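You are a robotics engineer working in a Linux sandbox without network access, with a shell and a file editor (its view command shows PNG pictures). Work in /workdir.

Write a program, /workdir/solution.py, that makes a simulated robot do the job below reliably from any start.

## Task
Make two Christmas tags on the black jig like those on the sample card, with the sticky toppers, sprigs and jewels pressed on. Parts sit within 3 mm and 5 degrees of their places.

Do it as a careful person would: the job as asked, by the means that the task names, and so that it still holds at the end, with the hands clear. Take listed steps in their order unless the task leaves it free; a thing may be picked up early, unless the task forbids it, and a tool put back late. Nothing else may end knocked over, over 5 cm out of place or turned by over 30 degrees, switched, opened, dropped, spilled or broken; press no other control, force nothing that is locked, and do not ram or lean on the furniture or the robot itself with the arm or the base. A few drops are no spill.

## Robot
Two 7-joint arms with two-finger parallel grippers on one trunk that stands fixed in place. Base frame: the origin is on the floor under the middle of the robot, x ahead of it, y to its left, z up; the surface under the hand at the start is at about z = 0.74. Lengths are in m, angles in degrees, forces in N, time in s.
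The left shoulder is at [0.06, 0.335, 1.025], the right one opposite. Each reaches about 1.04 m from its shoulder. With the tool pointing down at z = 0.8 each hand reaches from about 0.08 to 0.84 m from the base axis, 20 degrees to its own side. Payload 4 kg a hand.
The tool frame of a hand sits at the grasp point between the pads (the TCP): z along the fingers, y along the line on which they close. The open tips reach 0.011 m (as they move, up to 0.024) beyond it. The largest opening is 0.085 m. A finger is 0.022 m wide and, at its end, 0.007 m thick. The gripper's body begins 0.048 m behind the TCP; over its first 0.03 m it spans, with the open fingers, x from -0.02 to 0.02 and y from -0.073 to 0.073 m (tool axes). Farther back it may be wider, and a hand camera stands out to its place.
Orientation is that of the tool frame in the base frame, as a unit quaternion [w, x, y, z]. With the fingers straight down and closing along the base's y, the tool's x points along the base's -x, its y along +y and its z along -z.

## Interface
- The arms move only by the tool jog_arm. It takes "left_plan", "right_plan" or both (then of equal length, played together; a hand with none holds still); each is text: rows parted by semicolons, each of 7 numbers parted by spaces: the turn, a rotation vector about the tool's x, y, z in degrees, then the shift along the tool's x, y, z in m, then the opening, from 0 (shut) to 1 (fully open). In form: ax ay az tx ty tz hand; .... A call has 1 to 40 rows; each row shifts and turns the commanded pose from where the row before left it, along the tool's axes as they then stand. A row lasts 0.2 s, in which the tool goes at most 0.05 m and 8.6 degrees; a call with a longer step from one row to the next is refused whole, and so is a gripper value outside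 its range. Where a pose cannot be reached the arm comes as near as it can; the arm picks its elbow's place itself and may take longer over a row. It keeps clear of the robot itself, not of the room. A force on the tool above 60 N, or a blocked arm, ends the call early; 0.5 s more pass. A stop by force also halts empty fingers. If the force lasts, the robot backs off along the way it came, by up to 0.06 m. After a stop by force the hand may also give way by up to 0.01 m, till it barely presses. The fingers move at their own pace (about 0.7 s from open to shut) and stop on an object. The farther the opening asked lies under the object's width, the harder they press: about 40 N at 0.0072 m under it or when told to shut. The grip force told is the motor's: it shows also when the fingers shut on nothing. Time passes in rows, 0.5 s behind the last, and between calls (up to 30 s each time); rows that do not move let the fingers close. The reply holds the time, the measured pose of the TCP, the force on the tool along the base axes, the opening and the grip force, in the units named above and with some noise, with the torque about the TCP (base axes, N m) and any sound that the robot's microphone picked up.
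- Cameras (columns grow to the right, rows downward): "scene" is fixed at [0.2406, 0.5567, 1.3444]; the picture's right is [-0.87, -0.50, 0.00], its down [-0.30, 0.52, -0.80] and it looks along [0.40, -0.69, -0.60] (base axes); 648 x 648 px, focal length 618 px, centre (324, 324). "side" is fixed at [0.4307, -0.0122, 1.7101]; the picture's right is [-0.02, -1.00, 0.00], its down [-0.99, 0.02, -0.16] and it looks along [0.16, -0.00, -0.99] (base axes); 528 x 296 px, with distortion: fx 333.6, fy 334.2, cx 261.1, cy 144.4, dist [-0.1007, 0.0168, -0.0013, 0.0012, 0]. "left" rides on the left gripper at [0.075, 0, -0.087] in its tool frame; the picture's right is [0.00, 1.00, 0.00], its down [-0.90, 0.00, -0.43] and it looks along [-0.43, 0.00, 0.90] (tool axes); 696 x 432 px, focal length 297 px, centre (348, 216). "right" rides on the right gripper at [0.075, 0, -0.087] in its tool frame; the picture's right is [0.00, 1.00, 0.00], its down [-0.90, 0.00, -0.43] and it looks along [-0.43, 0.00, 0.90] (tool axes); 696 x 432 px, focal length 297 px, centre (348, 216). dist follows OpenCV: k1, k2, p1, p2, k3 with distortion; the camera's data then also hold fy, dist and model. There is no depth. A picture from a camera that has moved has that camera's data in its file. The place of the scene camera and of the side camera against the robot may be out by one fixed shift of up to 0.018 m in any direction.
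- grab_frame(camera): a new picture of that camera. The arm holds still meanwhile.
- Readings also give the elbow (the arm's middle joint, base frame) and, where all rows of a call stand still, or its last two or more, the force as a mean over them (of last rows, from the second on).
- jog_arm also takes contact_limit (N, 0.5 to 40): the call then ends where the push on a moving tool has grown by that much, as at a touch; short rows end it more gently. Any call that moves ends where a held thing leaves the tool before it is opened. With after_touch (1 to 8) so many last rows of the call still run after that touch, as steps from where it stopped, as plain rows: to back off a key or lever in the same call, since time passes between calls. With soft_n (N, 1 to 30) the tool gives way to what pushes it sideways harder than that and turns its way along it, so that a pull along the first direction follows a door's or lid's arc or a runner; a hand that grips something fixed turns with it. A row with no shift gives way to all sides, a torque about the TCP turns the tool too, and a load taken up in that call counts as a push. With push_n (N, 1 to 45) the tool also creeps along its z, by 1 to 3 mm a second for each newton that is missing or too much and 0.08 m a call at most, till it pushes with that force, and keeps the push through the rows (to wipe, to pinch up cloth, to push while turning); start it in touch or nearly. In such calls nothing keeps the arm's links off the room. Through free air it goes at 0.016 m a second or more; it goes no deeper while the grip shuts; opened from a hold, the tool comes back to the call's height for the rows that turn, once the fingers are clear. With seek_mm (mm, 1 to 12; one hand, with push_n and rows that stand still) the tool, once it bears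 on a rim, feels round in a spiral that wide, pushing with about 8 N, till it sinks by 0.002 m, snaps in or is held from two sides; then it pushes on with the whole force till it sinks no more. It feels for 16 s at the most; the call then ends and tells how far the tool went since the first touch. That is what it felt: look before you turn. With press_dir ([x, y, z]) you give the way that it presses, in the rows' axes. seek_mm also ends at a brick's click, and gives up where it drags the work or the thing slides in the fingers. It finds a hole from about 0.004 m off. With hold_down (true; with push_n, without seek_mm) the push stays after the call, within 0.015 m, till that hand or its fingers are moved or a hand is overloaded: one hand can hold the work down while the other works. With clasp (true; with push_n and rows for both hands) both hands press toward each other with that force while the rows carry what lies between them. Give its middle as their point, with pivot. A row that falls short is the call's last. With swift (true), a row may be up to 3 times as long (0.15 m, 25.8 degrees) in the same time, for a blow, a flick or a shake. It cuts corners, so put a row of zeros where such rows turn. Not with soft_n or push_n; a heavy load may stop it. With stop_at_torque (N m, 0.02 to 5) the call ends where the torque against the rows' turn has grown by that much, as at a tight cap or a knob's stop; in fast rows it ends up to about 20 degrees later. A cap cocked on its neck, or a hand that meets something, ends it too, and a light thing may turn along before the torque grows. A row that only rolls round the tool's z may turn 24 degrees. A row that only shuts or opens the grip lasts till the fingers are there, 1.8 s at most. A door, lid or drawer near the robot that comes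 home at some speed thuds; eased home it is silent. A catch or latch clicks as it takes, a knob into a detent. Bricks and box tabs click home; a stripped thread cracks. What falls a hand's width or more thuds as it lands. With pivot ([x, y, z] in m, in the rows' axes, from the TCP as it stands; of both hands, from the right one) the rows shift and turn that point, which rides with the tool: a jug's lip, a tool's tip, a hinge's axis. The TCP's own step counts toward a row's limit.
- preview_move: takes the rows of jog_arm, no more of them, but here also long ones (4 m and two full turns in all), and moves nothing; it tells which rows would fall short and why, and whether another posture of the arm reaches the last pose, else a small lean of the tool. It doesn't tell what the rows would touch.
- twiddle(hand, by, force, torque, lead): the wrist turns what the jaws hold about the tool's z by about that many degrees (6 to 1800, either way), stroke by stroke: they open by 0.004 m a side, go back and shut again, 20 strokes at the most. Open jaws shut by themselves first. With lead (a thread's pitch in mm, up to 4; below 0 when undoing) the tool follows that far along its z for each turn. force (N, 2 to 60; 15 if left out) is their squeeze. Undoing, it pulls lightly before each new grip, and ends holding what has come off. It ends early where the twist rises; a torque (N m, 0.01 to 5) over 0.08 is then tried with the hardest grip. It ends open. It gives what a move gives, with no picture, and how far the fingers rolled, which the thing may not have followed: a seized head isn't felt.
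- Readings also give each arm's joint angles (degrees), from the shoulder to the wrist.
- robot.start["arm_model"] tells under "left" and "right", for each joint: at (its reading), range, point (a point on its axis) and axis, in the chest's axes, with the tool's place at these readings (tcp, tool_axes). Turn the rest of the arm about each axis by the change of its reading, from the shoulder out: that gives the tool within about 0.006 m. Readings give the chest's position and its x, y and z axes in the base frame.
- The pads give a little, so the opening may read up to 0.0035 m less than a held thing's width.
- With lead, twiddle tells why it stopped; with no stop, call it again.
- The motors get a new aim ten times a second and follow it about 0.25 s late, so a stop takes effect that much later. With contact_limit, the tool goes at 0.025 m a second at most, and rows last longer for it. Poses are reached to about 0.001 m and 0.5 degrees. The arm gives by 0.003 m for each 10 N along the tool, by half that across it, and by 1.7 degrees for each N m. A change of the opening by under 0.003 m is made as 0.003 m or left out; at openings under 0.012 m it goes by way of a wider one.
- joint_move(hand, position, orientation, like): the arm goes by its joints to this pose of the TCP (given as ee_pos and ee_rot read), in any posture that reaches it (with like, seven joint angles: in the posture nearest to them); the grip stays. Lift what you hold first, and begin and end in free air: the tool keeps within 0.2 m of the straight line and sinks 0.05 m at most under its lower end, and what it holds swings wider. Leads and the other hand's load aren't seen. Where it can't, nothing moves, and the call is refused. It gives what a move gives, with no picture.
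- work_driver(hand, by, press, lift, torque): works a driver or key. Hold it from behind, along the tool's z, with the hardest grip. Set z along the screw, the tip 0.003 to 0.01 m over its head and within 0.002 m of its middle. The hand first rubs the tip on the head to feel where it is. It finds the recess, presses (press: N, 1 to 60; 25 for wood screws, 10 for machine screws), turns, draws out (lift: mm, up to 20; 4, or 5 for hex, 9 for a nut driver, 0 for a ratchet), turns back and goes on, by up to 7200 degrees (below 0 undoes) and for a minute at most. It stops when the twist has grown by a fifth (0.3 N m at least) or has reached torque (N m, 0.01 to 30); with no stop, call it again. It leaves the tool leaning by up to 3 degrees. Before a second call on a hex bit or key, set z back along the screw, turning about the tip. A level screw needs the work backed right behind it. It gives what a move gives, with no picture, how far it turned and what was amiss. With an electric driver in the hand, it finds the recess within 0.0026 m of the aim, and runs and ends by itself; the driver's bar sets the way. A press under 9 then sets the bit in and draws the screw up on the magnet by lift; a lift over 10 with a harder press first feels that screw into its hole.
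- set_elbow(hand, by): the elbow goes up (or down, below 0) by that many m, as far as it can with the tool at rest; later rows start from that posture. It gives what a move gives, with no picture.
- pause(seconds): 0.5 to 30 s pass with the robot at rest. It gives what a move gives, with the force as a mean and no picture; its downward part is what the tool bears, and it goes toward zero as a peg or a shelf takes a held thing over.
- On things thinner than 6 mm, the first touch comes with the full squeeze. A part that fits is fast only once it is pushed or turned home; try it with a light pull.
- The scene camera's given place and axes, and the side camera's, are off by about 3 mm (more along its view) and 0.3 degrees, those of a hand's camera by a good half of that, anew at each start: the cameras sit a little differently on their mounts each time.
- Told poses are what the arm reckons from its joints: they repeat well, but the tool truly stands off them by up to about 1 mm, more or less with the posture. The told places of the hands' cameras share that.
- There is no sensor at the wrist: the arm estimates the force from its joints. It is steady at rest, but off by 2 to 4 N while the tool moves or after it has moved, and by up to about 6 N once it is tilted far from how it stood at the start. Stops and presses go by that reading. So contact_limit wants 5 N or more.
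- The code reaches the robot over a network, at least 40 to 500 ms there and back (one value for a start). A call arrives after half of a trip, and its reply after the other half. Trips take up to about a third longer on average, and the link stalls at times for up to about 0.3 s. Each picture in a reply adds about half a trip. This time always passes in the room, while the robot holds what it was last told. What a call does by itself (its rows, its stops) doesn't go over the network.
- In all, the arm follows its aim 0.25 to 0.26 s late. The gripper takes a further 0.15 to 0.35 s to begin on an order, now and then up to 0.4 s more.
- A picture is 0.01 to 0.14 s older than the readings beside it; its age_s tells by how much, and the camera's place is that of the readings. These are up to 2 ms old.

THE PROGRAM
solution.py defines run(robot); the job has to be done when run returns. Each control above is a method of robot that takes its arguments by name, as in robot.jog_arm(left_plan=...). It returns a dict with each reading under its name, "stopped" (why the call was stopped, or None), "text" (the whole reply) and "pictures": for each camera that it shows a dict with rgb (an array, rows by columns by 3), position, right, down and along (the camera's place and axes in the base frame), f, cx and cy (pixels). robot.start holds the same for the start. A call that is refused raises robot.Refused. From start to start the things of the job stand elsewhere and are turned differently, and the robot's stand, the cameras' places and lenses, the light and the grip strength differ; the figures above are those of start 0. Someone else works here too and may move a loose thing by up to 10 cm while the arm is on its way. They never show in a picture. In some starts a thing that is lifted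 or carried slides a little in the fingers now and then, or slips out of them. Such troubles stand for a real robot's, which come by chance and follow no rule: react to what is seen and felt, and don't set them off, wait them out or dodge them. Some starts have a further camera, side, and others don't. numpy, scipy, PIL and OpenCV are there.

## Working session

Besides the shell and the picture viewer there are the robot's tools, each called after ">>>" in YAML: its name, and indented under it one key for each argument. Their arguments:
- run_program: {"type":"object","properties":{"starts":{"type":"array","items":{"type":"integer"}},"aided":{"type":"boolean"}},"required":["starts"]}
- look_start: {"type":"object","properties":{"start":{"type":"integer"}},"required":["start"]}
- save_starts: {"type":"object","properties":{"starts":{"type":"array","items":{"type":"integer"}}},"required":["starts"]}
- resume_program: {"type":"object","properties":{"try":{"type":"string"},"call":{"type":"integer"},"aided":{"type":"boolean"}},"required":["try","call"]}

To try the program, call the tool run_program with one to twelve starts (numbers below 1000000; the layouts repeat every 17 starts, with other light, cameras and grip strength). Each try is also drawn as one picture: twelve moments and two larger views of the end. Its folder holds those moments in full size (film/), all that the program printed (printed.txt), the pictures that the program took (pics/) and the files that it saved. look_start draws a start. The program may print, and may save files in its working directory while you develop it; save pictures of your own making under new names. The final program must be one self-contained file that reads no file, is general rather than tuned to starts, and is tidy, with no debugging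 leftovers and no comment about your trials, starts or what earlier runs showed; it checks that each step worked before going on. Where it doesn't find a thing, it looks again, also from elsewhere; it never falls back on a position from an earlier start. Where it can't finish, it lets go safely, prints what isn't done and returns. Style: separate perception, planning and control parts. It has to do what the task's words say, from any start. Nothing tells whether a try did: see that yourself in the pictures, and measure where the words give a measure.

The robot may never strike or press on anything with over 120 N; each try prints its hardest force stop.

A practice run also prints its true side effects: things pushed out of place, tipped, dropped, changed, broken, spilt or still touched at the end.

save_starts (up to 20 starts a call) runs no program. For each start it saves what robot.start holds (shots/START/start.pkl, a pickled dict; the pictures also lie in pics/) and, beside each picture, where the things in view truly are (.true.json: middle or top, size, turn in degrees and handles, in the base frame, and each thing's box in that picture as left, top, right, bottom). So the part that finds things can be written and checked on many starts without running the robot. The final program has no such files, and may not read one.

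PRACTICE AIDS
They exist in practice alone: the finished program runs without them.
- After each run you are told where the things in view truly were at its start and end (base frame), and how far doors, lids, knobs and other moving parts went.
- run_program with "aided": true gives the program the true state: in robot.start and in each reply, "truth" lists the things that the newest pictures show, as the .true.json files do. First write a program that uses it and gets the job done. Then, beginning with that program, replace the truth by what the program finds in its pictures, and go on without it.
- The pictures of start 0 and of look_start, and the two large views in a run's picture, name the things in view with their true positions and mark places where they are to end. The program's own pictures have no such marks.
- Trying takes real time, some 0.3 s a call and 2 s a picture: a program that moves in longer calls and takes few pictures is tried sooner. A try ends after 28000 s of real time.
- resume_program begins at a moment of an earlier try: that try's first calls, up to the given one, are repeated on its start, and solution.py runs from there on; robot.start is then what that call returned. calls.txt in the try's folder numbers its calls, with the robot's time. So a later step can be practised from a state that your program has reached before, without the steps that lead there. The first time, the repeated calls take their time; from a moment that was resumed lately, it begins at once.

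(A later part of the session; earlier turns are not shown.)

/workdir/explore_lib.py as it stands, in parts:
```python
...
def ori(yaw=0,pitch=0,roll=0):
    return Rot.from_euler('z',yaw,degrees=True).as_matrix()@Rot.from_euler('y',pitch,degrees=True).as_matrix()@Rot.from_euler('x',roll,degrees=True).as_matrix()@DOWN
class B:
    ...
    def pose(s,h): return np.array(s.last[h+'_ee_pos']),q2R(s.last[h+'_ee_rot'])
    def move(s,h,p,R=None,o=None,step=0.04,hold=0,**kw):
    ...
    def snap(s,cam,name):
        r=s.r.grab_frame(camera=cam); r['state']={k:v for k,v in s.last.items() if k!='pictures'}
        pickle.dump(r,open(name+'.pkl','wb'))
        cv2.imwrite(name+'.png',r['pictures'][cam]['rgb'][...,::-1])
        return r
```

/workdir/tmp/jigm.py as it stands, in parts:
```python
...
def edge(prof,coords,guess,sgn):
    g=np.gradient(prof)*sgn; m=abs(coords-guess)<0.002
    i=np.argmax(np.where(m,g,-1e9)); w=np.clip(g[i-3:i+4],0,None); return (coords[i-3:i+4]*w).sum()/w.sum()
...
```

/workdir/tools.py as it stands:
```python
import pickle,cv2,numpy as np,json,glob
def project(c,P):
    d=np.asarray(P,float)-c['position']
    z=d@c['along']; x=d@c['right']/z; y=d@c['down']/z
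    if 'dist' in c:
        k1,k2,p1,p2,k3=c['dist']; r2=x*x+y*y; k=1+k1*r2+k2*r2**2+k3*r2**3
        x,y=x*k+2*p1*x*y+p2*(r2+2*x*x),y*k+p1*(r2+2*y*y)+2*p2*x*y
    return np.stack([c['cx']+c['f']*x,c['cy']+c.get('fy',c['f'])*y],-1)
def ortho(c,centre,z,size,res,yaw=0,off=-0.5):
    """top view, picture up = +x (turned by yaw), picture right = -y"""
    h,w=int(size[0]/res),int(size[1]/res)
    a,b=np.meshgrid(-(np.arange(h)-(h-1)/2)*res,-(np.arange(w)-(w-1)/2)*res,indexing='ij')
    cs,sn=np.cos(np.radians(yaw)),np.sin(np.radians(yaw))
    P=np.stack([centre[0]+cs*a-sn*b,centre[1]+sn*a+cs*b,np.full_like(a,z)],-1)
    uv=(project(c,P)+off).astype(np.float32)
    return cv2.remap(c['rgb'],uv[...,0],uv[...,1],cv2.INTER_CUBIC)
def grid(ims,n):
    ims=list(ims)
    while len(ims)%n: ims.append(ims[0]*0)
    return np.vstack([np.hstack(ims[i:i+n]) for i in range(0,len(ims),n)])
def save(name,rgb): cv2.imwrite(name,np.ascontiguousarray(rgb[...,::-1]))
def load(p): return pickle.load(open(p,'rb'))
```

View /workdir/tmp/m.png

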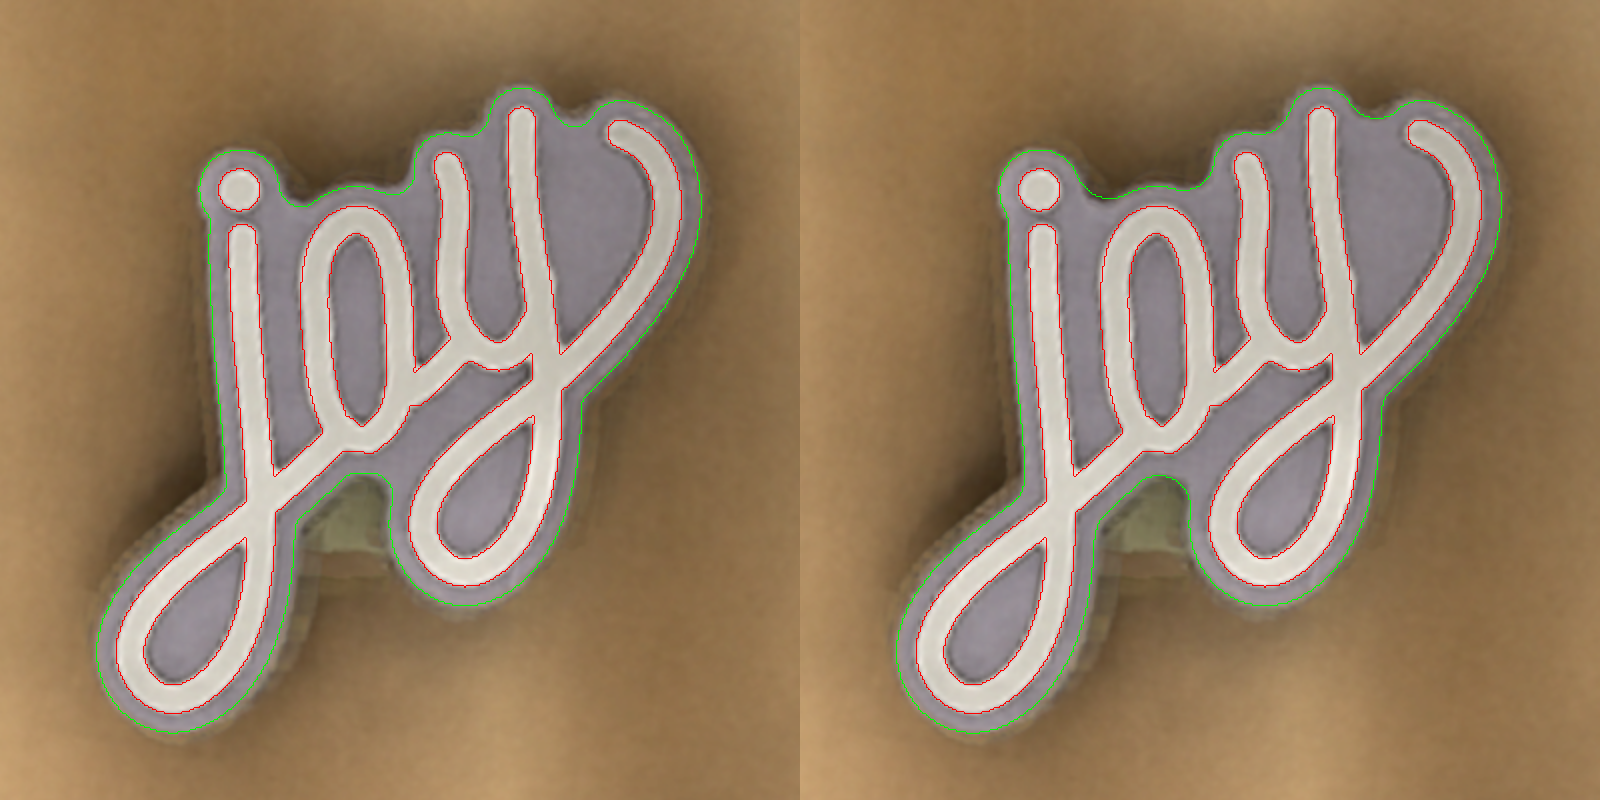

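View /workdir/tmp/m2.png

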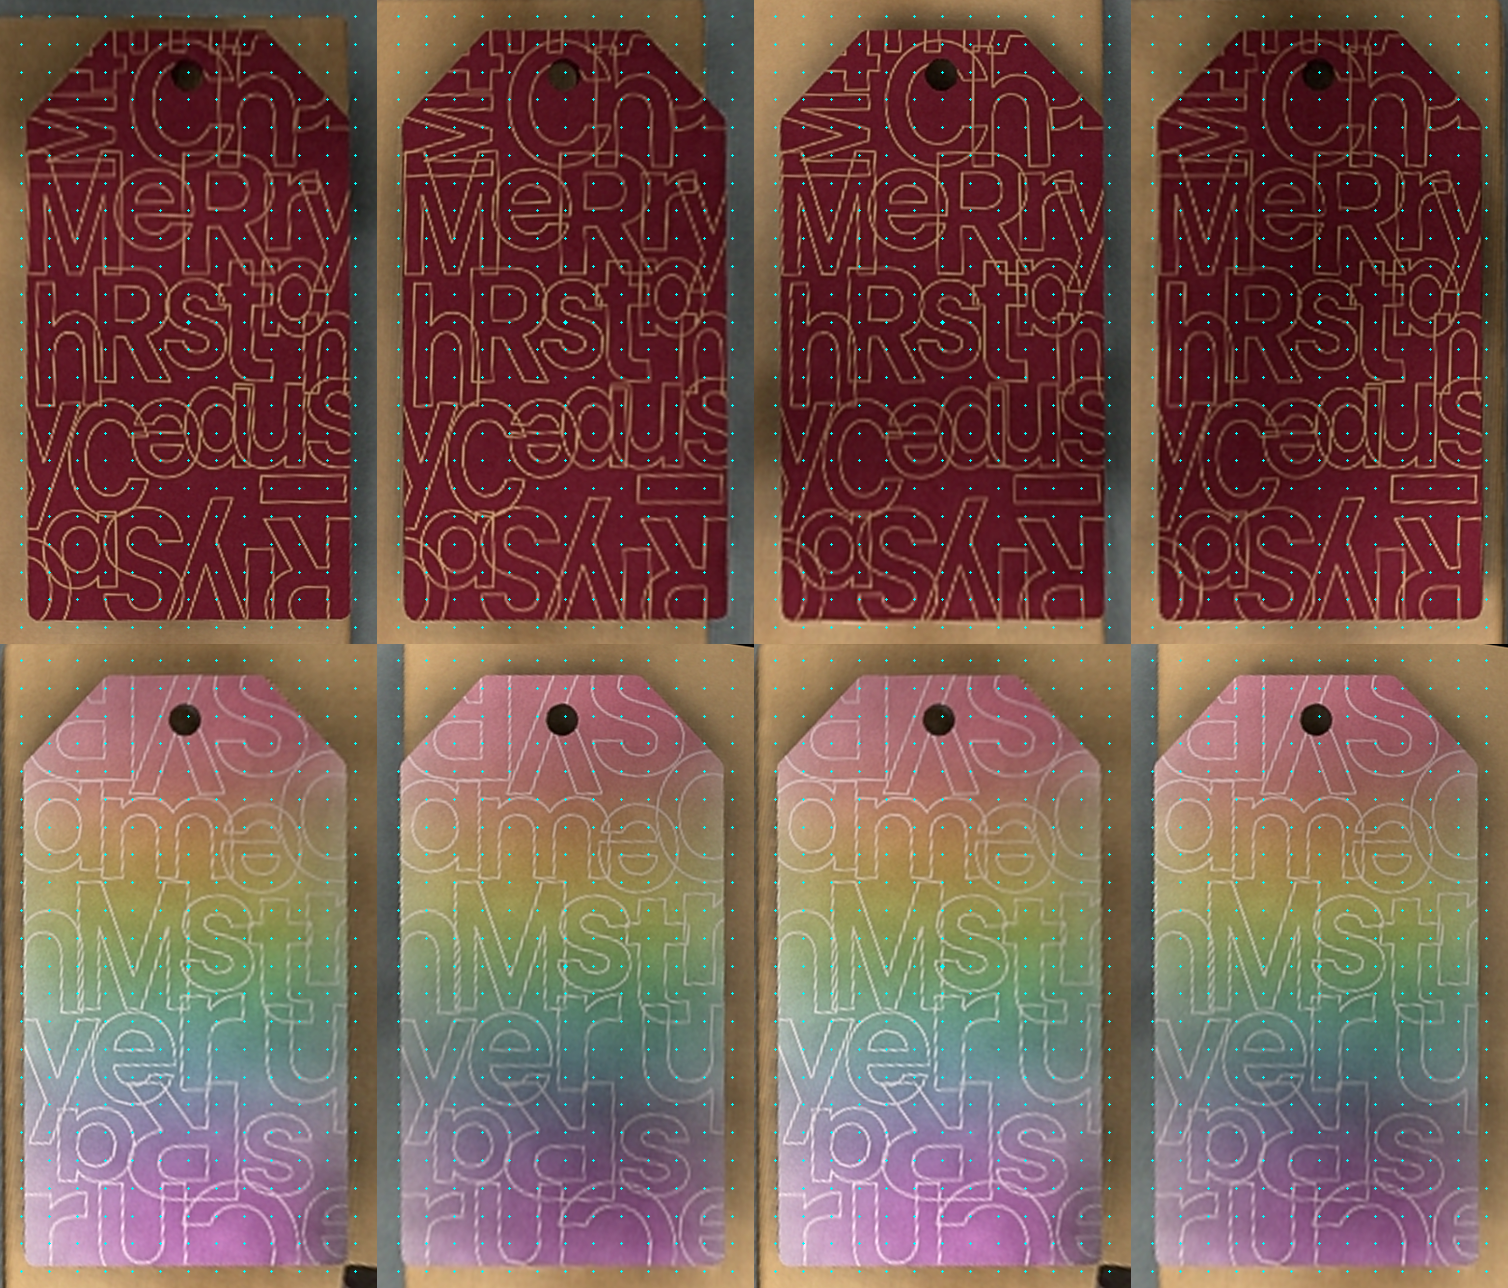

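```bash
cd /workdir; cat explore_lib.py > solution.py; cat >> solution.py <<'EOF'
def tip(w): return np.interp(w,[0,.012,.022,.035,.05,.058,.07,.085],[.024,.0242,.0239,.0232,.021,.0194,.0163,.0107])
def run(robot):
    b=B(robot); H='right'
    def tr(*names):
        r=robot.grab_frame(camera='side')
        for t in r['truth']:
            if any(n in t['name'] for n in names): print('     ',{k:v for k,v in t.items() if k not in('size','box')})
    def grip(w):
        b.open[H]=w/0.085
        b.last=robot.jog_arm(right_plan='0 0 0 0 0 0 %f'%b.open[H]); print('grip',w,b.last['right_grip_width'],b.last['right_grip_force'])
    def rel(dz,**k):
        n=max(1,int(abs(dz)/0.002))
        b.last=robot.jog_arm(right_plan=';'.join(['0 0 0 0 0 %f %f'%(-dz/n,b.open[H])]*n),**k); print('rel',dz,b.last['right_ee_pos'],b.last['right_wrist_force'],b.last['right_grip_width'],b.last['stopped'])
    def push(n):
        b.last=robot.jog_arm(right_plan=';'.join(['0 0 0 0 0 0 %f'%(b.open[H])]*10),push_n=n); print('push',n,b.last['right_ee_pos'],b.last['right_wrist_force'],b.last['text'].split('chest axes')[1][50:])
    b.move('left',[0.35,0.52,1.05],ori())
    b.move(H,[0.659,-0.264,0.82],ori(2),o=0.066/0.085)
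    b.move(H,[0.659,-0.264,0.778],ori(2),step=0.01); grip(0.054)
    b.move(H,[0.659,-0.264,0.80],ori(2),step=0.01)
    b.move(H,[0.525,-0.068,0.80],ori(0)); b.move(H,[0.525,-0.068,0.785],ori(0)); b.snap(H,'tag_over')
    b.move(H,[0.525,-0.068,0.768],ori(0),step=0.002,contact_limit=6); grip(0.066)
    b.move(H,[0.525,-0.068,0.82],ori(0),step=0.01)
    for name,src,yaw,w,dst in [('gold joy',(0.508+0.0101,-0.237-0.0036),2,0.040,(0.525+0.008,-0.068-0.004)),('gold jewel',(0.581,-0.194),2,0.012,(0.525-0.041,-0.068+0.006))]:
        b.move(H,[*src,0.82],ori(yaw),o=(w+0.008)/0.085)
        b.move(H,[*src,0.763+tip(w)],ori(yaw),step=0.01); b.snap(H,name+'_pre'); grip(w-0.005); b.snap(H,name+'_grip')
        b.move(H,[*src,0.80],ori(yaw),step=0.01)
        b.move(H,[*dst,0.80],ori(0)); b.move(H,[*dst,0.79],ori(0)); b.snap(H,name+'_over'); tr(name,'burgundy tag')
        rel(-0.0066); tr(name,'burgundy tag')
        for f in [0,3,6,10,15,25]:
            if f==0: rel(-0.008,contact_limit=5)
            else: push(f)
            tr(name,'burgundy tag'); rel(0.003); tr(name,'burgundy tag'); rel(-0.003)
        grip(w+0.005); rel(0.03); b.snap(H,name+'_after'); tr(name,'burgundy tag')
EOF
```

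```text
(no output)
```

>>> run_program:
  starts: [11]
  aided: true

```text
start 11: the program ran to its end; ended at 94 s after 103 calls; force stops 0; side effects: none; picture: runs/006_start11/film.png
truly, at the start (base frame, m): thick rainbow tag middle [0.561, 0.198, 0.763], turned -81.0 degrees; white joy topper middle [0.418, 0.142, 0.765], turned -81.0 degrees; fir sprig middle [0.607, 0.133, 0.765], turned -81.0 degrees; berry sprig middle [0.552, 0.123, 0.765], turned -81.0 degrees; silver jewel middle [0.498, 0.114, 0.765], turned -81.0 degrees; thick burgundy tag middle [0.659, -0.264, 0.763], turned -88.0 degrees; gold joy topper middle [0.508, -0.237, 0.765], turned -88.0 degrees; gold jewel middle [0.691, -0.19, 0.765], turned -88.0 degrees; gold jewel middle [0.636, -0.192, 0.765], turned -88.0 degrees; gold jewel middle [0.581, -0.194, 0.765], turned -88.0 degrees; red album page middle [0.509, 0.33, 0.757], turned -90.0 degrees; letter s block middle [0.495, -0.34, 0.752], turned -85.0 degrees; burgundy trimmings board middle [0.593, -0.234, 0.751], turned -88.0 degrees; letter x block middle [0.575, -0.34, 0.752], turned -93.0 degrees; rainbow trimmings board middle [0.502, 0.155, 0.751], turned -81.0 degrees; gold album cover middle [0.595, 0.33, 0.757], turned -90.0 degrees
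truly, at the end (base frame, m): thick rainbow tag middle [0.561, 0.198, 0.763], turned -81.0 degrees; white joy topper middle [0.418, 0.142, 0.765], turned -81.0 degrees; fir sprig middle [0.607, 0.133, 0.765], turned -81.0 degrees; berry sprig middle [0.552, 0.123, 0.765], turned -81.0 degrees; silver jewel middle [0.498, 0.114, 0.765], turned -81.0 degrees; thick burgundy tag middle [0.525, -0.068, 0.757], turned -90.0 degrees; gold joy topper middle [0.522, -0.069, 0.76], turned -92.0 degrees; gold jewel middle [0.691, -0.189, 0.765], turned -88.0 degrees; gold jewel middle [0.636, -0.192, 0.765], turned -88.0 degrees; gold jewel middle [0.484, -0.06, 0.761], turned -90.0 degrees; burgundy trimmings board middle [0.593, -0.233, 0.751], turned -88.0 degrees; sample card middle [0.685, -0.025, 0.745], turned -90.0 degrees; rainbow trimmings board middle [0.502, 0.155, 0.751], turned -81.0 degrees; letter s block middle [0.495, -0.34, 0.752], turned -85.0 degrees; letter x block middle [0.575, -0.34, 0.752], turned -93.0 degrees; letter e block middle [0.655, -0.34, 0.752], turned -95.0 degrees
 -88.0, 'tilt': 0, 'foot_top_z': [0.762, 0.769]}
      {'name': 'gold jewel', 'centre': [0.485, -0.061, 0.761], 'yaw': -90.0, 'tilt': 0, 'foot_top_z': [0.758, 0.764]}
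rel 0.003 [0.4852, -0.061, 0.7824] [-2.2, -2.1, 10.7] 0.012 None
      {'name': 'thick burgundy tag', 'centre': [0.526, -0.067, 0.757], 'yaw': -91.0, 'tilt': 0, 'foot_top_z': [0.756, 0.758]}
      {'name': 'gold jewel', 'centre': [0.691, -0.189, 0.765], 'yaw': -88.0, 'tilt': 0, 'foot_top_z': [0.762, 0.769]}
      {'name': 'gold jewel', 'centre': [0.636, -0.192, 0.765], 'yaw': -88.0, 'tilt': 0, 'foot_top_z': [0.762, 0.769]}
      {'name': 'gold jewel', 'centre': [0.485, -0.061, 0.761], 'yaw': -90.0, 'tilt': 0, 'foot_top_z': [0.758, 0.764]}
rel -0.003 [0.4852, -0.061, 0.7824] [-3.4, -2.7, 16.4] 0.012 None
push 25 [0.4852, -0.0609, 0.7822] [-5.2, -4.5, 24.2] 0.0, 1.0]]
      {'name': 'thick burgundy tag', 'centre': [0.526, -0.067, 0.757], 'yaw': -90.0, 'tilt': 0, 'foot_top_z': [0.756, 0.758]}
      {'name': 'gold jewel', 'centre': [0.691, -0.189, 0.765], 'yaw': -88.0, 'tilt': 0, 'foot_top_z': [0.762, 0.769]}
      {'name': 'gold jewel', 'centre': [0.636, -0.192, 0.765], 'yaw': -88.0, 'tilt': 0, 'foot_top_z': [0.762, 0.769]}
      {'name': 'gold jewel', 'centre': [0.485, -0.061, 0.761], 'yaw': -90.0, 'tilt': 0, 'foot_top_z': [0.758, 0.764]}
rel 0.003 [0.4853, -0.0609, 0.7823] [-3.5, -3.3, 20.4] 0.012 None
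      {'name': 'thick burgundy tag', 'centre': [0.526, -0.067, 0.757], 'yaw': -90.0, 'tilt': 0, 'foot_top_z': [0.756, 0.758]}
      {'name': 'gold jewel', 'centre': [0.691, -0.189, 0.765], 'yaw': -88.0, 'tilt': 0, 'foot_top_z': [0.762, 0.769]}
      {'name': 'gold jewel', 'centre': [0.636, -0.192, 0.765], 'yaw': -88.0, 'tilt': 0, 'foot_top_z': [0.762, 0.769]}
      {'name': 'gold jewel', 'centre': [0.485, -0.061, 0.761], 'yaw': -90.0, 'tilt': 1, 'foot_top_z': [0.758, 0.765]}
rel -0.003 [0.4853, -0.0609, 0.7823] [-4.5, -4.0, 23.8] 0.012 None
grip 0.017 0.0168 0.0
rel 0.03 [0.485, -0.0615, 0.8002] [0.1, -1.4, -0.8] 0.0168 None
      {'name': 'thick burgundy tag', 'centre': [0.525, -0.068, 0.757], 'yaw': -90.0, 'tilt': 0, 'foot_top_z': [0.756, 0.758]}
      {'name': 'gold jewel', 'centre': [0.691, -0.189, 0.765], 'yaw': -88.0, 'tilt': 0, 'foot_top_z': [0.762, 0.769]}
      {'name': 'gold jewel', 'centre': [0.636, -0.192, 0.765], 'yaw': -88.0, 'tilt': 0, 'foot_top_z': [0.762, 0.769]}
      {'name': 'gold jewel', 'centre': [0.484, -0.06, 0.761], 'yaw': -90.0, 'tilt': 0, 'foot_top_z': [0.758, 0.765]}
```

```bash
cd /workdir; cat runs/006*/printed.txt | grep -v "centre': \[0.6[39]" | sed "s/'name': //; s/'centre': //; s/'foot_top_z'//"| cut -c1-200
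```

```text
left to [0.35 0.52 1.05] err mm [ 1.4 -0.3  0.3] rot [0. 0. 0.] F [0.4, 1.0, 1.5] w 0.0852 0.0 None t 3.0 []
right to [ 0.659 -0.264  0.82 ] err mm [0.6 0.5 0.3] rot [-0.23  0.11 -0.05] F [-1.2, 0.3, 0.6] w 0.0665 0.2 None t 5.2 []
right to [ 0.659 -0.264  0.778] err mm [-0.4  0.5 -0.3] rot [ 0.23 -0.23 -0.17] F [-0.6, 0.3, -0.1] w 0.066 0.2 None t 6.7 []
grip 0.054 0.0581 17.9
right to [ 0.659 -0.264  0.8  ] err mm [ 0.3 -0.8  0.5] rot [-0.23 -0.    0.41] F [-1.6, -0.9, -1.1] w 0.0581 17.3 None t 9.2 []
right to [ 0.525 -0.068  0.8  ] err mm [0.6 0.6 1.4] rot [0.23 0.   0.  ] F [-1.8, -1.1, -1.2] w 0.0581 17.9 None t 10.9 []
right to [ 0.525 -0.068  0.785] err mm [-0.6  0.4 -0.9] rot [0.34 0.23 0.11] F [-1.6, -0.4, 0.6] w 0.0581 18.3 None t 11.7 []
right to [ 0.525 -0.068  0.768] err mm [ 0.1 -0.2  3.9] rot [-0.34 -0.11  0.  ] F [-1.0, -2.2, 2.3] w 0.0581 17.6 stopped in row 9 (right hand): the force on the tool changed by as much as was asked; 
grip 0.066 0.0667 0.1
right to [ 0.525 -0.068  0.82 ] err mm [ 0.4 -0.4 -0.6] rot [-0.23  0.   -0.11] F [-1.4, -0.1, 0.4] w 0.0667 0.0 None t 16.8 []
right to [ 0.5181 -0.2406  0.82  ] err mm [-1.1  0.2 -0.6] rot [ 0.69  0.13 -0.17] F [-0.4, 0.5, 0.2] w 0.048 0.1 None t 18.3 []
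right to [ 0.5181 -0.2406  0.7855] err mm [ 0.8 -0.4 -0.3] rot [-0.23 -0.12  0.18] F [-1.2, -0.9, 0.8] w 0.048 0.0 None t 19.7 []
grip 0.035 0.0408 17.5
right to [ 0.5181 -0.2406  0.8   ] err mm [0.4 0.1 0.8] rot [-0.23 -0.23 -0.28] F [-3.1, -1.4, -1.0] w 0.0408 17.7 None t 21.9 []
right to [ 0.533 -0.072  0.8  ] err mm [-0.4  0.  -1.2] rot [0.   0.23 0.23] F [-1.5, -0.8, -0.2] w 0.0408 17.5 None t 23.4 []
right to [ 0.533 -0.072  0.79 ] err mm [-0.3  0.5  1.3] rot [0.11 0.23 0.34] F [-0.8, -1.7, 0.4] w 0.0408 17.4 None t 24.2 []
      {'thick burgundy tag', [0.526, -0.068, 0.757], 'yaw': -90.0, 'tilt': 0, : [0.756, 0.758]}
      {'gold joy topper', [0.521, -0.068, 0.771], 'yaw': -90.0, 'tilt': 0, : [0.768, 0.773]}
rel -0.0066 [0.5328, -0.0713, 0.7845] [-1.2, -1.7, 1.8] 0.0408 None
      {'thick burgundy tag', [0.526, -0.068, 0.757], 'yaw': -90.0, 'tilt': 0, : [0.756, 0.758]}
      {'gold joy topper', [0.522, -0.068, 0.764], 'yaw': -90.0, 'tilt': 0, : [0.761, 0.767]}
rel -0.008 [0.533, -0.0718, 0.7812] [-2.1, -1.8, 1.6] 0.0408 stopped in row 4 (right hand): the force on the tool changed by as much as was asked; the commanded pose now lies on the row's line, as far
      {'thick burgundy tag', [0.526, -0.068, 0.757], 'yaw': -90.0, 'tilt': 0, : [0.756, 0.758]}
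      {'gold joy topper', [0.522, -0.068, 0.761], 'yaw': -90.0, 'tilt': 0, : [0.758, 0.763]}
rel 0.003 [0.5331, -0.0719, 0.7844] [-0.7, -0.9, -1.7] 0.0408 None
      {'thick burgundy tag', [0.526, -0.068, 0.76], 'yaw': -90.0, 'tilt': 0, : [0.759, 0.761]}
      {'gold joy topper', [0.522, -0.068, 0.764], 'yaw': -90.0, 'tilt': 0, : [0.761, 0.766]}
rel -0.003 [0.5331, -0.0715, 0.7811] [0.0, -1.3, 0.4] 0.0408 None
push 3 [0.5331, -0.0713, 0.781] [-0.4, -1.6, 3.0] 0.0, 1.0]]
      {'thick burgundy tag', [0.526, -0.068, 0.757], 'yaw': -90.0, 'tilt': 0, : [0.756, 0.758]}
      {'gold joy topper', [0.522, -0.068, 0.76], 'yaw': -90.0, 'tilt': 0, : [0.758, 0.763]}
rel 0.003 [0.5329, -0.0715, 0.7829] [0.1, -1.9, -0.4] 0.0408 None
      {'thick burgundy tag', [0.526, -0.068, 0.759], 'yaw': -90.0, 'tilt': 0, : [0.758, 0.76]}
      {'gold joy topper', [0.522, -0.068, 0.762], 'yaw': -90.0, 'tilt': 0, : [0.76, 0.765]}
rel -0.003 [0.533, -0.0714, 0.781] [-0.8, -1.8, 3.4] 0.0408 None
push 6 [0.5328, -0.0713, 0.7807] [-1.2, -1.3, 7.6] 0.0, 1.0]]
      {'thick burgundy tag', [0.526, -0.068, 0.757], 'yaw': -90.0, 'tilt': 0, : [0.756, 0.758]}
      {'gold joy topper', [0.522, -0.067, 0.76], 'yaw': -91.0, 'tilt': 0, : [0.758, 0.763]}
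rel 0.003 [0.5329, -0.0713, 0.7807] [-0.2, -1.6, 3.4] 0.0408 None
      {'thick burgundy tag', [0.526, -0.068, 0.757], 'yaw': -90.0, 'tilt': 0, : [0.756, 0.758]}
      {'gold joy topper', [0.522, -0.067, 0.761], 'yaw': -91.0, 'tilt': 0, : [0.758, 0.763]}
rel -0.003 [0.5329, -0.0713, 0.7807] [-0.8, -1.3, 8.6] 0.0408 None
push 10 [0.5328, -0.0713, 0.7807] [-1.3, -1.6, 10.0] 0.0, 1.0]]
      {'thick burgundy tag', [0.526, -0.068, 0.757], 'yaw': -90.0, 'tilt': 0, : [0.756, 0.758]}
      {'gold joy topper', [0.522, -0.067, 0.761], 'yaw': -91.0, 'tilt': 0, : [0.758, 0.763]}
rel 0.003 [0.5328, -0.0715, 0.7807] [-0.9, -1.0, 5.0] 0.0408 None
      {'thick burgundy tag', [0.526, -0.068, 0.757], 'yaw': -90.0, 'tilt': 0, : [0.756, 0.758]}
      {'gold joy topper', [0.522, -0.068, 0.761], 'yaw': -91.0, 'tilt': 0, : [0.758, 0.763]}
rel -0.003 [0.5328, -0.0715, 0.7807] [-2.1, -1.9, 9.0] 0.0408 None
push 15 [0.5329, -0.0714, 0.7806] [-4.2, -3.4, 16.2] 0.0, 1.0]]
      {'thick burgundy tag', [0.526, -0.068, 0.757], 'yaw': -90.0, 'tilt': 0, : [0.756, 0.758]}
      {'gold joy topper', [0.522, -0.067, 0.761], 'yaw': -91.0, 'tilt': 0, : [0.758, 0.763]}
rel 0.003 [0.5328, -0.0714, 0.7806] [-2.3, -1.9, 9.4] 0.0408 None
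      {'thick burgundy tag', [0.526, -0.068, 0.757], 'yaw': -90.0, 'tilt': 0, : [0.756, 0.758]}
      {'gold joy topper', [0.522, -0.067, 0.76], 'yaw': -91.0, 'tilt': 0, : [0.758, 0.763]}
rel -0.003 [0.5329, -0.0714, 0.7806] [-3.9, -3.1, 15.0] 0.0408 None
push 25 [0.5327, -0.0714, 0.7803] [-5.8, -4.0, 25.0] 0.0, 1.0]]
      {'thick burgundy tag', [0.526, -0.068, 0.757], 'yaw': -90.0, 'tilt': 0, : [0.756, 0.758]}
      {'gold joy topper', [0.522, -0.067, 0.76], 'yaw': -91.0, 'tilt': 0, : [0.758, 0.763]}
rel 0.003 [0.5328, -0.0714, 0.7803] [-3.8, -2.4, 18.0] 0.0408 None
      {'thick burgundy tag', [0.526, -0.068, 0.757], 'yaw': -90.0, 'tilt': 0, : [0.756, 0.758]}
      {'gold joy topper', [0.522, -0.067, 0.76], 'yaw': -91.0, 'tilt': 0, : [0.758, 0.763]}
rel -0.003 [0.5328, -0.0714, 0.7803] [-5.4, -3.5, 23.4] 0.0408 None
grip 0.045 0.0444 0.1
rel 0.03 [0.5326, -0.072, 0.7981] [-1.4, -0.7, -1.3] 0.0449 None
      {'thick burgundy tag', [0.526, -0.068, 0.757], 'yaw': -90.0, 'tilt': 0, : [0.756, 0.758]}
      {'gold joy topper', [0.522, -0.068, 0.76], 'yaw': -91.0, 'tilt': 0, : [0.758, 0.763]}
right to [ 0.581 -0.194  0.82 ] err mm [ 0.2 -0.1  0.1] rot [-0.23 -0.    0.18] F [-1.4, 1.2, 0.5] w 0.0197 0.1 None t 57.2 []
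right to [ 0.581  -0.194   0.7872] err mm [-0.1  1.1  0.5] rot [-0.34 -0.12  0.06] F [-1.3, -0.2, 1.3] w 0.0197 0.0 None t 58.6 []
grip 0.007 0.012 18.4
right to [ 0.581 -0.194  0.8  ] err mm [ 0.1 -0.4  0. ] rot [-0.12  0.34 -0.4 ] F [-1.4, 0.1, -1.9] w 0.012 17.8 None t 61.0 []
right to [ 0.484 -0.062  0.8  ] err mm [-1.1 -0.6  0.6] rot [ 0.   -0.11  0.  ] F [-0.4, -2.4, 0.8] w 0.012 18.1 None t 62.6 []
right to [ 0.484 -0.062  0.79 ] err mm [-0.2  0.6 -0.9] rot [0.11 0.   0.11] F [-0.9, -1.0, 1.0] w 0.012 17.8 None t 63.3 []
      {'thick burgundy tag', [0.526, -0.068, 0.757], 'yaw': -90.0, 'tilt': 0, : [0.756, 0.758]}
      {'gold jewel', [0.484, -0.062, 0.767], 'yaw': -90.0, 'tilt': 0, : [0.764, 0.771]}
rel -0.0066 [0.4846, -0.0619, 0.7835] [-1.6, -0.6, 1.6] 0.012 None
      {'thick burgundy tag', [0.526, -0.068, 0.757], 'yaw': -90.0, 'tilt': 0, : [0.756, 0.758]}
      {'gold jewel', [0.484, -0.062, 0.762], 'yaw': -90.0, 'tilt': 0, : [0.758, 0.765]}
rel -0.008 [0.4847, -0.0618, 0.7831] [-2.0, -0.2, 1.9] 0.012 stopped in row 3 (right hand): the force on the tool changed by as much as was asked; the commanded pose now lies on the row's line, as far
      {'thick burgundy tag', [0.526, -0.068, 0.757], 'yaw': -90.0, 'tilt': 0, : [0.756, 0.758]}
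      {'gold jewel', [0.485, -0.062, 0.761], 'yaw': -90.0, 'tilt': 0, : [0.758, 0.764]}
rel 0.003 [0.4848, -0.0617, 0.7861] [-1.2, 0.2, -0.4] 0.012 None
      {'thick burgundy tag', [0.526, -0.068, 0.76], 'yaw': -90.0, 'tilt': 0, : [0.758, 0.761]}
      {'gold jewel', [0.485, -0.062, 0.764], 'yaw': -90.0, 'tilt': 0, : [0.761, 0.768]}
rel -0.003 [0.4848, -0.0615, 0.7832] [-1.3, -0.7, 1.6] 0.012 None
push 3 [0.4847, -0.0616, 0.7831] [-1.7, -1.1, 4.1] 0]]
      {'thick burgundy tag', [0.526, -0.068, 0.757], 'yaw': -91.0, 'tilt': 0, : [0.756, 0.758]}
      {'gold jewel', [0.484, -0.062, 0.761], 'yaw': -90.0, 'tilt': 0, : [0.758, 0.764]}
rel 0.003 [0.4845, -0.0618, 0.7849] [-1.8, -0.3, -0.6] 0.012 None
      {'thick burgundy tag', [0.526, -0.068, 0.759], 'yaw': -91.0, 'tilt': 0, : [0.757, 0.76]}
      {'gold jewel', [0.484, -0.062, 0.763], 'yaw': -90.0, 'tilt': 0, : [0.76, 0.766]}
rel -0.003 [0.4849, -0.0617, 0.7831] [-2.0, 0.3, 0.7] 0.012 None
push 6 [0.4848, -0.0617, 0.7831] [-3.4, -1.1, 6.4] 0.0, 1.0]]
      {'thick burgundy tag', [0.526, -0.068, 0.757], 'yaw': -90.0, 'tilt': 0, : [0.756, 0.758]}
      {'gold jewel', [0.485, -0.062, 0.761], 'yaw': -90.0, 'tilt': 0, : [0.758, 0.764]}
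rel 0.003 [0.4847, -0.0618, 0.7831] [-2.1, 0.1, 0.4] 0.012 None
      {'thick burgundy tag', [0.526, -0.068, 0.757], 'yaw': -90.0, 'tilt': 0, : [0.756, 0.758]}
      {'gold jewel', [0.484, -0.062, 0.761], 'yaw': -90.0, 'tilt': 0, : [0.758, 0.764]}
rel -0.003 [0.4848, -0.0617, 0.7831] [-3.0, -0.6, 4.2] 0.012 None
push 10 [0.4848, -0.0617, 0.7831] [-4.5, -2.0, 10.0] 0.0, 1.0]]
      {'thick burgundy tag', [0.526, -0.068, 0.757], 'yaw': -90.0, 'tilt': 0, : [0.756, 0.758]}
      {'gold jewel', [0.485, -0.062, 0.761], 'yaw': -90.0, 'tilt': 0, : [0.758, 0.764]}
rel 0.003 [0.4848, -0.0617, 0.7831] [-2.5, -0.9, 4.7] 0.012 None
      {'thick burgundy tag', [0.526, -0.068, 0.757], 'yaw': -90.0, 'tilt': 0, : [0.756, 0.758]}
      {'gold jewel', [0.485, -0.062, 0.761], 'yaw': -90.0, 'tilt': 0, : [0.758, 0.764]}
rel -0.003 [0.4848, -0.0616, 0.7831] [-4.2, -2.2, 10.7] 0.012 None
push 15 [0.4849, -0.0613, 0.7824] [-4.3, -3.7, 16.3] 3, -0.0001, 1.0]]
      {'thick burgundy tag', [0.526, -0.067, 0.757], 'yaw': -90.0, 'tilt': 0, : [0.756, 0.758]}
      {'gold jewel', [0.485, -0.061, 0.761], 'yaw': -90.0, 'tilt': 0, : [0.758, 0.764]}
rel 0.003 [0.4852, -0.061, 0.7824] [-2.2, -2.1, 10.7] 0.012 None
      {'thick burgundy tag', [0.526, -0.067, 0.757], 'yaw': -91.0, 'tilt': 0, : [0.756, 0.758]}
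      {'gold jewel', [0.485, -0.061, 0.761], 'yaw': -90.0, 'tilt': 0, : [0.758, 0.764]}
rel -0.003 [0.4852, -0.061, 0.7824] [-3.4, -2.7, 16.4] 0.012 None
push 25 [0.4852, -0.0609, 0.7822] [-5.2, -4.5, 24.2] 0.0, 1.0]]
      {'thick burgundy tag', [0.526, -0.067, 0.757], 'yaw': -90.0, 'tilt': 0, : [0.756, 0.758]}
      {'gold jewel', [0.485, -0.061, 0.761], 'yaw': -90.0, 'tilt': 0, : [0.758, 0.764]}
rel 0.003 [0.4853, -0.0609, 0.7823] [-3.5, -3.3, 20.4] 0.012 None
      {'thick burgundy tag', [0.526, -0.067, 0.757], 'yaw': -90.0, 'tilt': 0, : [0.756, 0.758]}
      {'gold jewel', [0.485, -0.061, 0.761], 'yaw': -90.0, 'tilt': 1, : [0.758, 0.765]}
rel -0.003 [0.4853, -0.0609, 0.7823] [-4.5, -4.0, 23.8] 0.012 None
grip 0.017 0.0168 0.0
rel 0.03 [0.485, -0.0615, 0.8002] [0.1, -1.4, -0.8] 0.0168 None
      {'thick burgundy tag', [0.525, -0.068, 0.757], 'yaw': -90.0, 'tilt': 0, : [0.756, 0.758]}
      {'gold jewel', [0.484, -0.06, 0.761], 'yaw': -90.0, 'tilt': 0, : [0.758, 0.765]}
```

```bash
cd /workdir; mkdir -p src; cat > src/a_head.py <<'EOF'
"""Make two Christmas tags on the jig, like those on the sample card.

The hand cameras find the jig, the sample and the loose parts by matching drawings of them.
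The places of the trimmings are read off the sample. The tags go on the jig's pins, then the
sprigs, toppers and jewels are set on them and pressed down, as the leaflet shows.

A pose of a flat thing is [x, y, z of its underside, yaw in radians] in the base frame.
A thing's own x runs toward the tag's hole. Drawings are in mm, all else is in m.
"""
import itertools
from dataclasses import dataclass

import cv2
import numpy as np
from scipy import ndimage
from scipy.interpolate import CubicSpline
from scipy.spatial import cKDTree
from scipy.spatial.transform import Rotation

MM = 0.001
UP = np.array([0.0, 0.0, 1.0])

# The gripper.
MAX_OPENING = 85 * MM
FINGER_HALF_WIDTH = 11 * MM
FINGER_THICKNESS = 7.5 * MM

# Heights above the table.
NOMINAL_TABLE = 0.74
CARD_TOP = 2 * MM
PAD_TOP = 16 * MM
PEDESTAL_TOP = 22 * MM

# The jig: two pads, each with a pin for the tag's hole and two guide pins (x, y, radius).
PAD_OFFSET = 43 * MM
PAD_PINS = MM * np.array([(45, 0, 2.3), (-47, 32.2, 2.5), (-47, -32.2, 2.5)])

PLACE_TOLERANCE = 3 * MM
TURN_TOLERANCE = np.radians(5)


class Trouble(Exception):
    """A step did not work."""


# --------------------------------------------------------------------------------------
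# Geometry
# --------------------------------------------------------------------------------------

def wrap(angle):
    return (angle + np.pi) % (2 * np.pi) - np.pi


def turn(yaw):
    return Rotation.from_rotvec([0, 0, yaw]).as_matrix()


def compose(frame, local):
    """The pose that lies at local within frame."""
    return np.r_[frame[:3] + turn(frame[3]) @ np.asarray(local[:3], float), wrap(frame[3] + local[3])]


def relative(frame, pose):
    """Where pose lies within frame."""
    return np.r_[turn(-frame[3]) @ (pose[:3] - frame[:3]), wrap(pose[3] - frame[3])]


def spread(poses, points):
    """Points (n, 3) of a thing, for each of its poses (k, 4), in the base frame: (k, n, 3)."""
    poses = np.atleast_2d(poses)[:, None, :]
    cos, sin = np.cos(poses[..., 3]), np.sin(poses[..., 3])
    x, y, z = points.T
    return np.stack([poses[..., 0] + cos * x - sin * y, poses[..., 1] + sin * x + cos * y,
                     poses[..., 2] + z], axis=-1)


def apart(first, second):
    """Horizontal distance between two poses or points."""
    return float(np.hypot(first[0] - second[0], first[1] - second[1]))


def tip_reach(opening):
    """How far the fingertips stand out beyond the TCP."""
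    return MM * np.interp(opening / MM, [0, 12, 22, 35, 50, 58, 70, 85],
                          [24.0, 24.2, 23.9, 23.2, 21.0, 19.4, 16.3, 10.7])


EOF
cat > src/b_perception.py <<'EOF'
# --------------------------------------------------------------------------------------
# Perception: pictures
# --------------------------------------------------------------------------------------

class View:
    """A picture from a hand camera that can be read at points in space."""

    def __init__(self, picture, tool, opening, mount_error):
        self.tool = tool
        self.axes = np.array([picture["right"], picture["down"], picture["along"]], float)
        self.told_origin = np.array(picture["position"], float)
        self.mount_error = mount_error
        self.focal = picture["f"]
        self.centre = np.array([picture["cx"], picture["cy"]]) - 0.5
        rgb = cv2.GaussianBlur(picture["rgb"].astype(np.float32), (0, 0), 0.6)
        self.image = np.dstack([rgb, self._past_the_gripper(rgb.shape[:2], opening)])

    @property
    def origin(self):
        return self.told_origin + self.tool[1] @ self.mount_error

    def _pixels(self, points):
        local = (points - self.origin) @ self.axes.T
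        return local[..., :2] / np.maximum(local[..., 2:], 1e-3) * self.focal + self.centre

    def _past_the_gripper(self, shape, opening):
        """1 where the picture shows the room, 0 where it shows the gripper."""
        gap, tip = opening / 2 - 0.5 * MM, tip_reach(opening)
        blocks = [((-0.02, 0.02), (-0.04, 0.04), (-0.06, -0.046))]
        for side in (-1, 1):
            blocks += [((-0.0115, 0.0115), (side * gap, side * (gap + 0.009)), (tip - 0.04, tip)),
                       ((-0.009, 0.009), (side * gap, side * (gap + 0.015)), (tip - 0.04, tip - 0.006)),
                       ((-0.015, 0.016), (side * (gap + 0.001), side * (gap + 0.018)), (-0.06, tip - 0.036)),
                       ((-0.02, 0.021), (side * (gap + 0.002), side * (gap + 0.036)), (-0.06, tip - 0.049))]
        mask = np.ones(shape, np.float32)
        for block in blocks:
            corners = np.array(list(itertools.product(*block))) @ self.tool[1].T + self.tool[0]
            cv2.fillConvexPoly(mask, cv2.convexHull(self._pixels(corners).round().astype(np.int32)), 0)
        return mask

    def read(self, points):
        """Colours at an array of points (rows, columns, 3), and which of them are in sight."""
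        pixels = self._pixels(points).astype(np.float32)
        values = cv2.remap(self.image, pixels[..., 0], pixels[..., 1], cv2.INTER_LINEAR)
        return values[..., :3], values[..., 3] > 0.99

    def from_above(self, middle, radius, z, step):
        """The level z round middle as a map: its points, colours and which are in sight."""
        ticks = np.arange(-radius, radius, step)
        x, y = np.meshgrid(middle[0] + ticks, middle[1] + ticks, indexing="ij")
        points = np.dstack([x, y, np.full_like(x, z)])
        return (points, *self.read(points))


def chroma(rgb):
    """Colour without brightness."""
    return (rgb + 4) / (rgb + 4).sum(axis=-1, keepdims=True)


def contrast(first, second):
    """How much two colours differ: 0 for not at all, toward 1 for a strong edge."""
    step = np.linalg.norm(first - second, axis=-1) / ((first + second).mean(axis=-1) / 2 + 40)
    return step / (step + 0.25)


def weighted_mean(values, weights):
    return (values * weights).sum(axis=1) / np.maximum(weights.sum(axis=1), 1e-6)


class Drawing:
    """A small top view of a thing, in mm about its middle."""
    STEP = 0.125

    def __init__(self, half_size):
        self.half = int(half_size / self.STEP)
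        self.rgb = np.zeros((2 * self.half + 1, 2 * self.half + 1, 3), np.uint8)

    @property
    def mask(self):
        return self.rgb.any(axis=2)

    def _cells(self, points):
        return (np.array(points, float)[:, ::-1] / self.STEP + self.half).round().astype(np.int32)

    def polygon(self, colour, corners):
        cv2.fillPoly(self.rgb, [self._cells(corners)], colour)

    def box(self, colour, x, y, half_x, half_y):
        self.polygon(colour, [(x + a * half_x, y + b * half_y) for a, b in ((1, 1), (1, -1), (-1, -1), (-1, 1))])

    def stroke(self, colour, width, points):
        """A smooth line through points; a single point gives a dot."""
        points = np.array(points, float)
        if len(points) > 2:
            along = np.r_[0, np.cumsum(np.linalg.norm(np.diff(points, axis=0), axis=1) ** 0.5)]
            points = CubicSpline(along, points, bc_type="natural")(np.linspace(0, along[-1], 200))
        cells = self._cells(np.vstack([points, points[-1:]]))
        cv2.polylines(self.rgb, [cells], False, colour, int(width / self.STEP))

    def backing(self, colour, border, rounding=2.0):
        """Lay a sheet under what is drawn, cut out with this border."""
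        grown = ndimage.distance_transform_edt(~self.mask) * self.STEP < border + rounding
        sheet = ndimage.distance_transform_edt(ndimage.binary_fill_holes(grown)) * self.STEP > rounding
        self.rgb[sheet & ~self.mask] = colour

    def outline(self):
        """Points along the outer edge, in m."""
        contours, _ = cv2.findContours(self.mask.astype(np.uint8), cv2.RETR_EXTERNAL, cv2.CHAIN_APPROX_NONE)
        return (max(contours, key=len)[::4, 0, ::-1] - self.half) * self.STEP * MM

    def render(self, step, yaw=0.0):
        """Colours and mask on a grid of this step (m), for the thing turned by yaw."""
        shrink = self.STEP * MM / step
        size = 2 * int(self.half * shrink / 2) * 2 + 1
        layers = np.dstack([self.rgb, self.mask]).astype(np.float32)
        layers = cv2.resize(layers, (2 * size, 2 * size), interpolation=cv2.INTER_AREA)
        scale = shrink * len(self.rgb) / (2 * size)
        matrix = cv2.getRotationMatrix2D((size - 0.5, size - 0.5), np.degrees(yaw), scale)
        matrix[:, 2] += (size - 1) / 2 - (size - 0.5)
        layers = cv2.warpAffine(layers, matrix, (size, size))
        return layers[..., :3] / np.maximum(layers[..., 3:], 1e-3), layers[..., 3] > 0.8


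EOF
python3 - <<'EOF'
import sys; sys.path.insert(0,'/workdir')
from tools import *
from scipy.spatial.transform import Rotation as Rot
for s in [0,1,2,3,11]:
    d=load(f'/workdir/shots/{s}/start.pkl')
    for h in ['left','right']:
        q=d[h+'_ee_rot'];R=Rot.from_quat(q[1:]+q[:1]).as_matrix();c=d['pictures'][h]
        print(s,h,(R.T@(c['position']-d[h+'_ee_pos'])*1e3).round(1),(R.T@c['along']).round(4))
d=load('/workdir/runs/004_start11/jig_0.pkl');v=load('/workdir/tmp/v11.pkl')['jig_0'];q=d['state']['right_ee_rot'];R=Rot.from_quat(q[1:]+q[:1]).as_matrix()
print('BA',(R.T@(v['position']-d['state']['right_ee_pos'])*1e3).round(1))
V=load('/workdir/tmp/v11.pkl')
im=ortho(V['rtag_180'],(0.5605,0.198),0.764,(0.106,0.04),0.001,9)
for a in range(50,-53,-10): print(a,np.median(im[53-a-2:53-a+3].reshape(-1,3),0))
print(np.median(ortho(V['btag_0'],(0.659,-0.264),0.764,(0.08,0.04),0.001,2).reshape(-1,3),0))
EOF
```

```text
0 left [ 73.7   0.2 -88.8] [-4.304e-01 -2.000e-04  9.026e-01]
0 right [ 74.    0.7 -88.1] [-4.296e-01 -8.000e-04  9.030e-01]
1 left [ 73.8   0.4 -88.9] [-0.4296  0.0017  0.903 ]
1 right [ 74.    0.6 -88.3] [-4.291e-01  8.000e-04  9.032e-01]
2 left [ 73.7   0.  -89.2] [-0.4314 -0.0014  0.9022]
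2 right [ 74.2   0.2 -87.9] [-0.4313 -0.0014  0.9022]
3 left [ 73.7   0.1 -89. ] [-4.290e-01  6.000e-04  9.033e-01]
3 right [ 73.8   0.5 -88.1] [-4.286e-01  2.000e-04  9.035e-01]
11 left [ 73.8   0.3 -88.8] [-4.296e-01 -1.000e-04  9.030e-01]
11 right [ 74.1   0.5 -88.1] [-4.297e-01  2.000e-04  9.029e-01]
BA [ 75.4  -1.2 -88.2]
50 [117.  75.  79.]
40 [106.  69.  70.]
30 [107.  78.  63.]
20 [105.5  86.   54. ]
10 [96. 96. 56.]
0 [72. 90. 64.]
-10 [62. 82. 76.]
-20 [61. 69. 74.]
-30 [72. 60. 75.]
-40 [90. 64. 87.]
-50 [103.   67.   96.5]
[62. 16. 23.]
```

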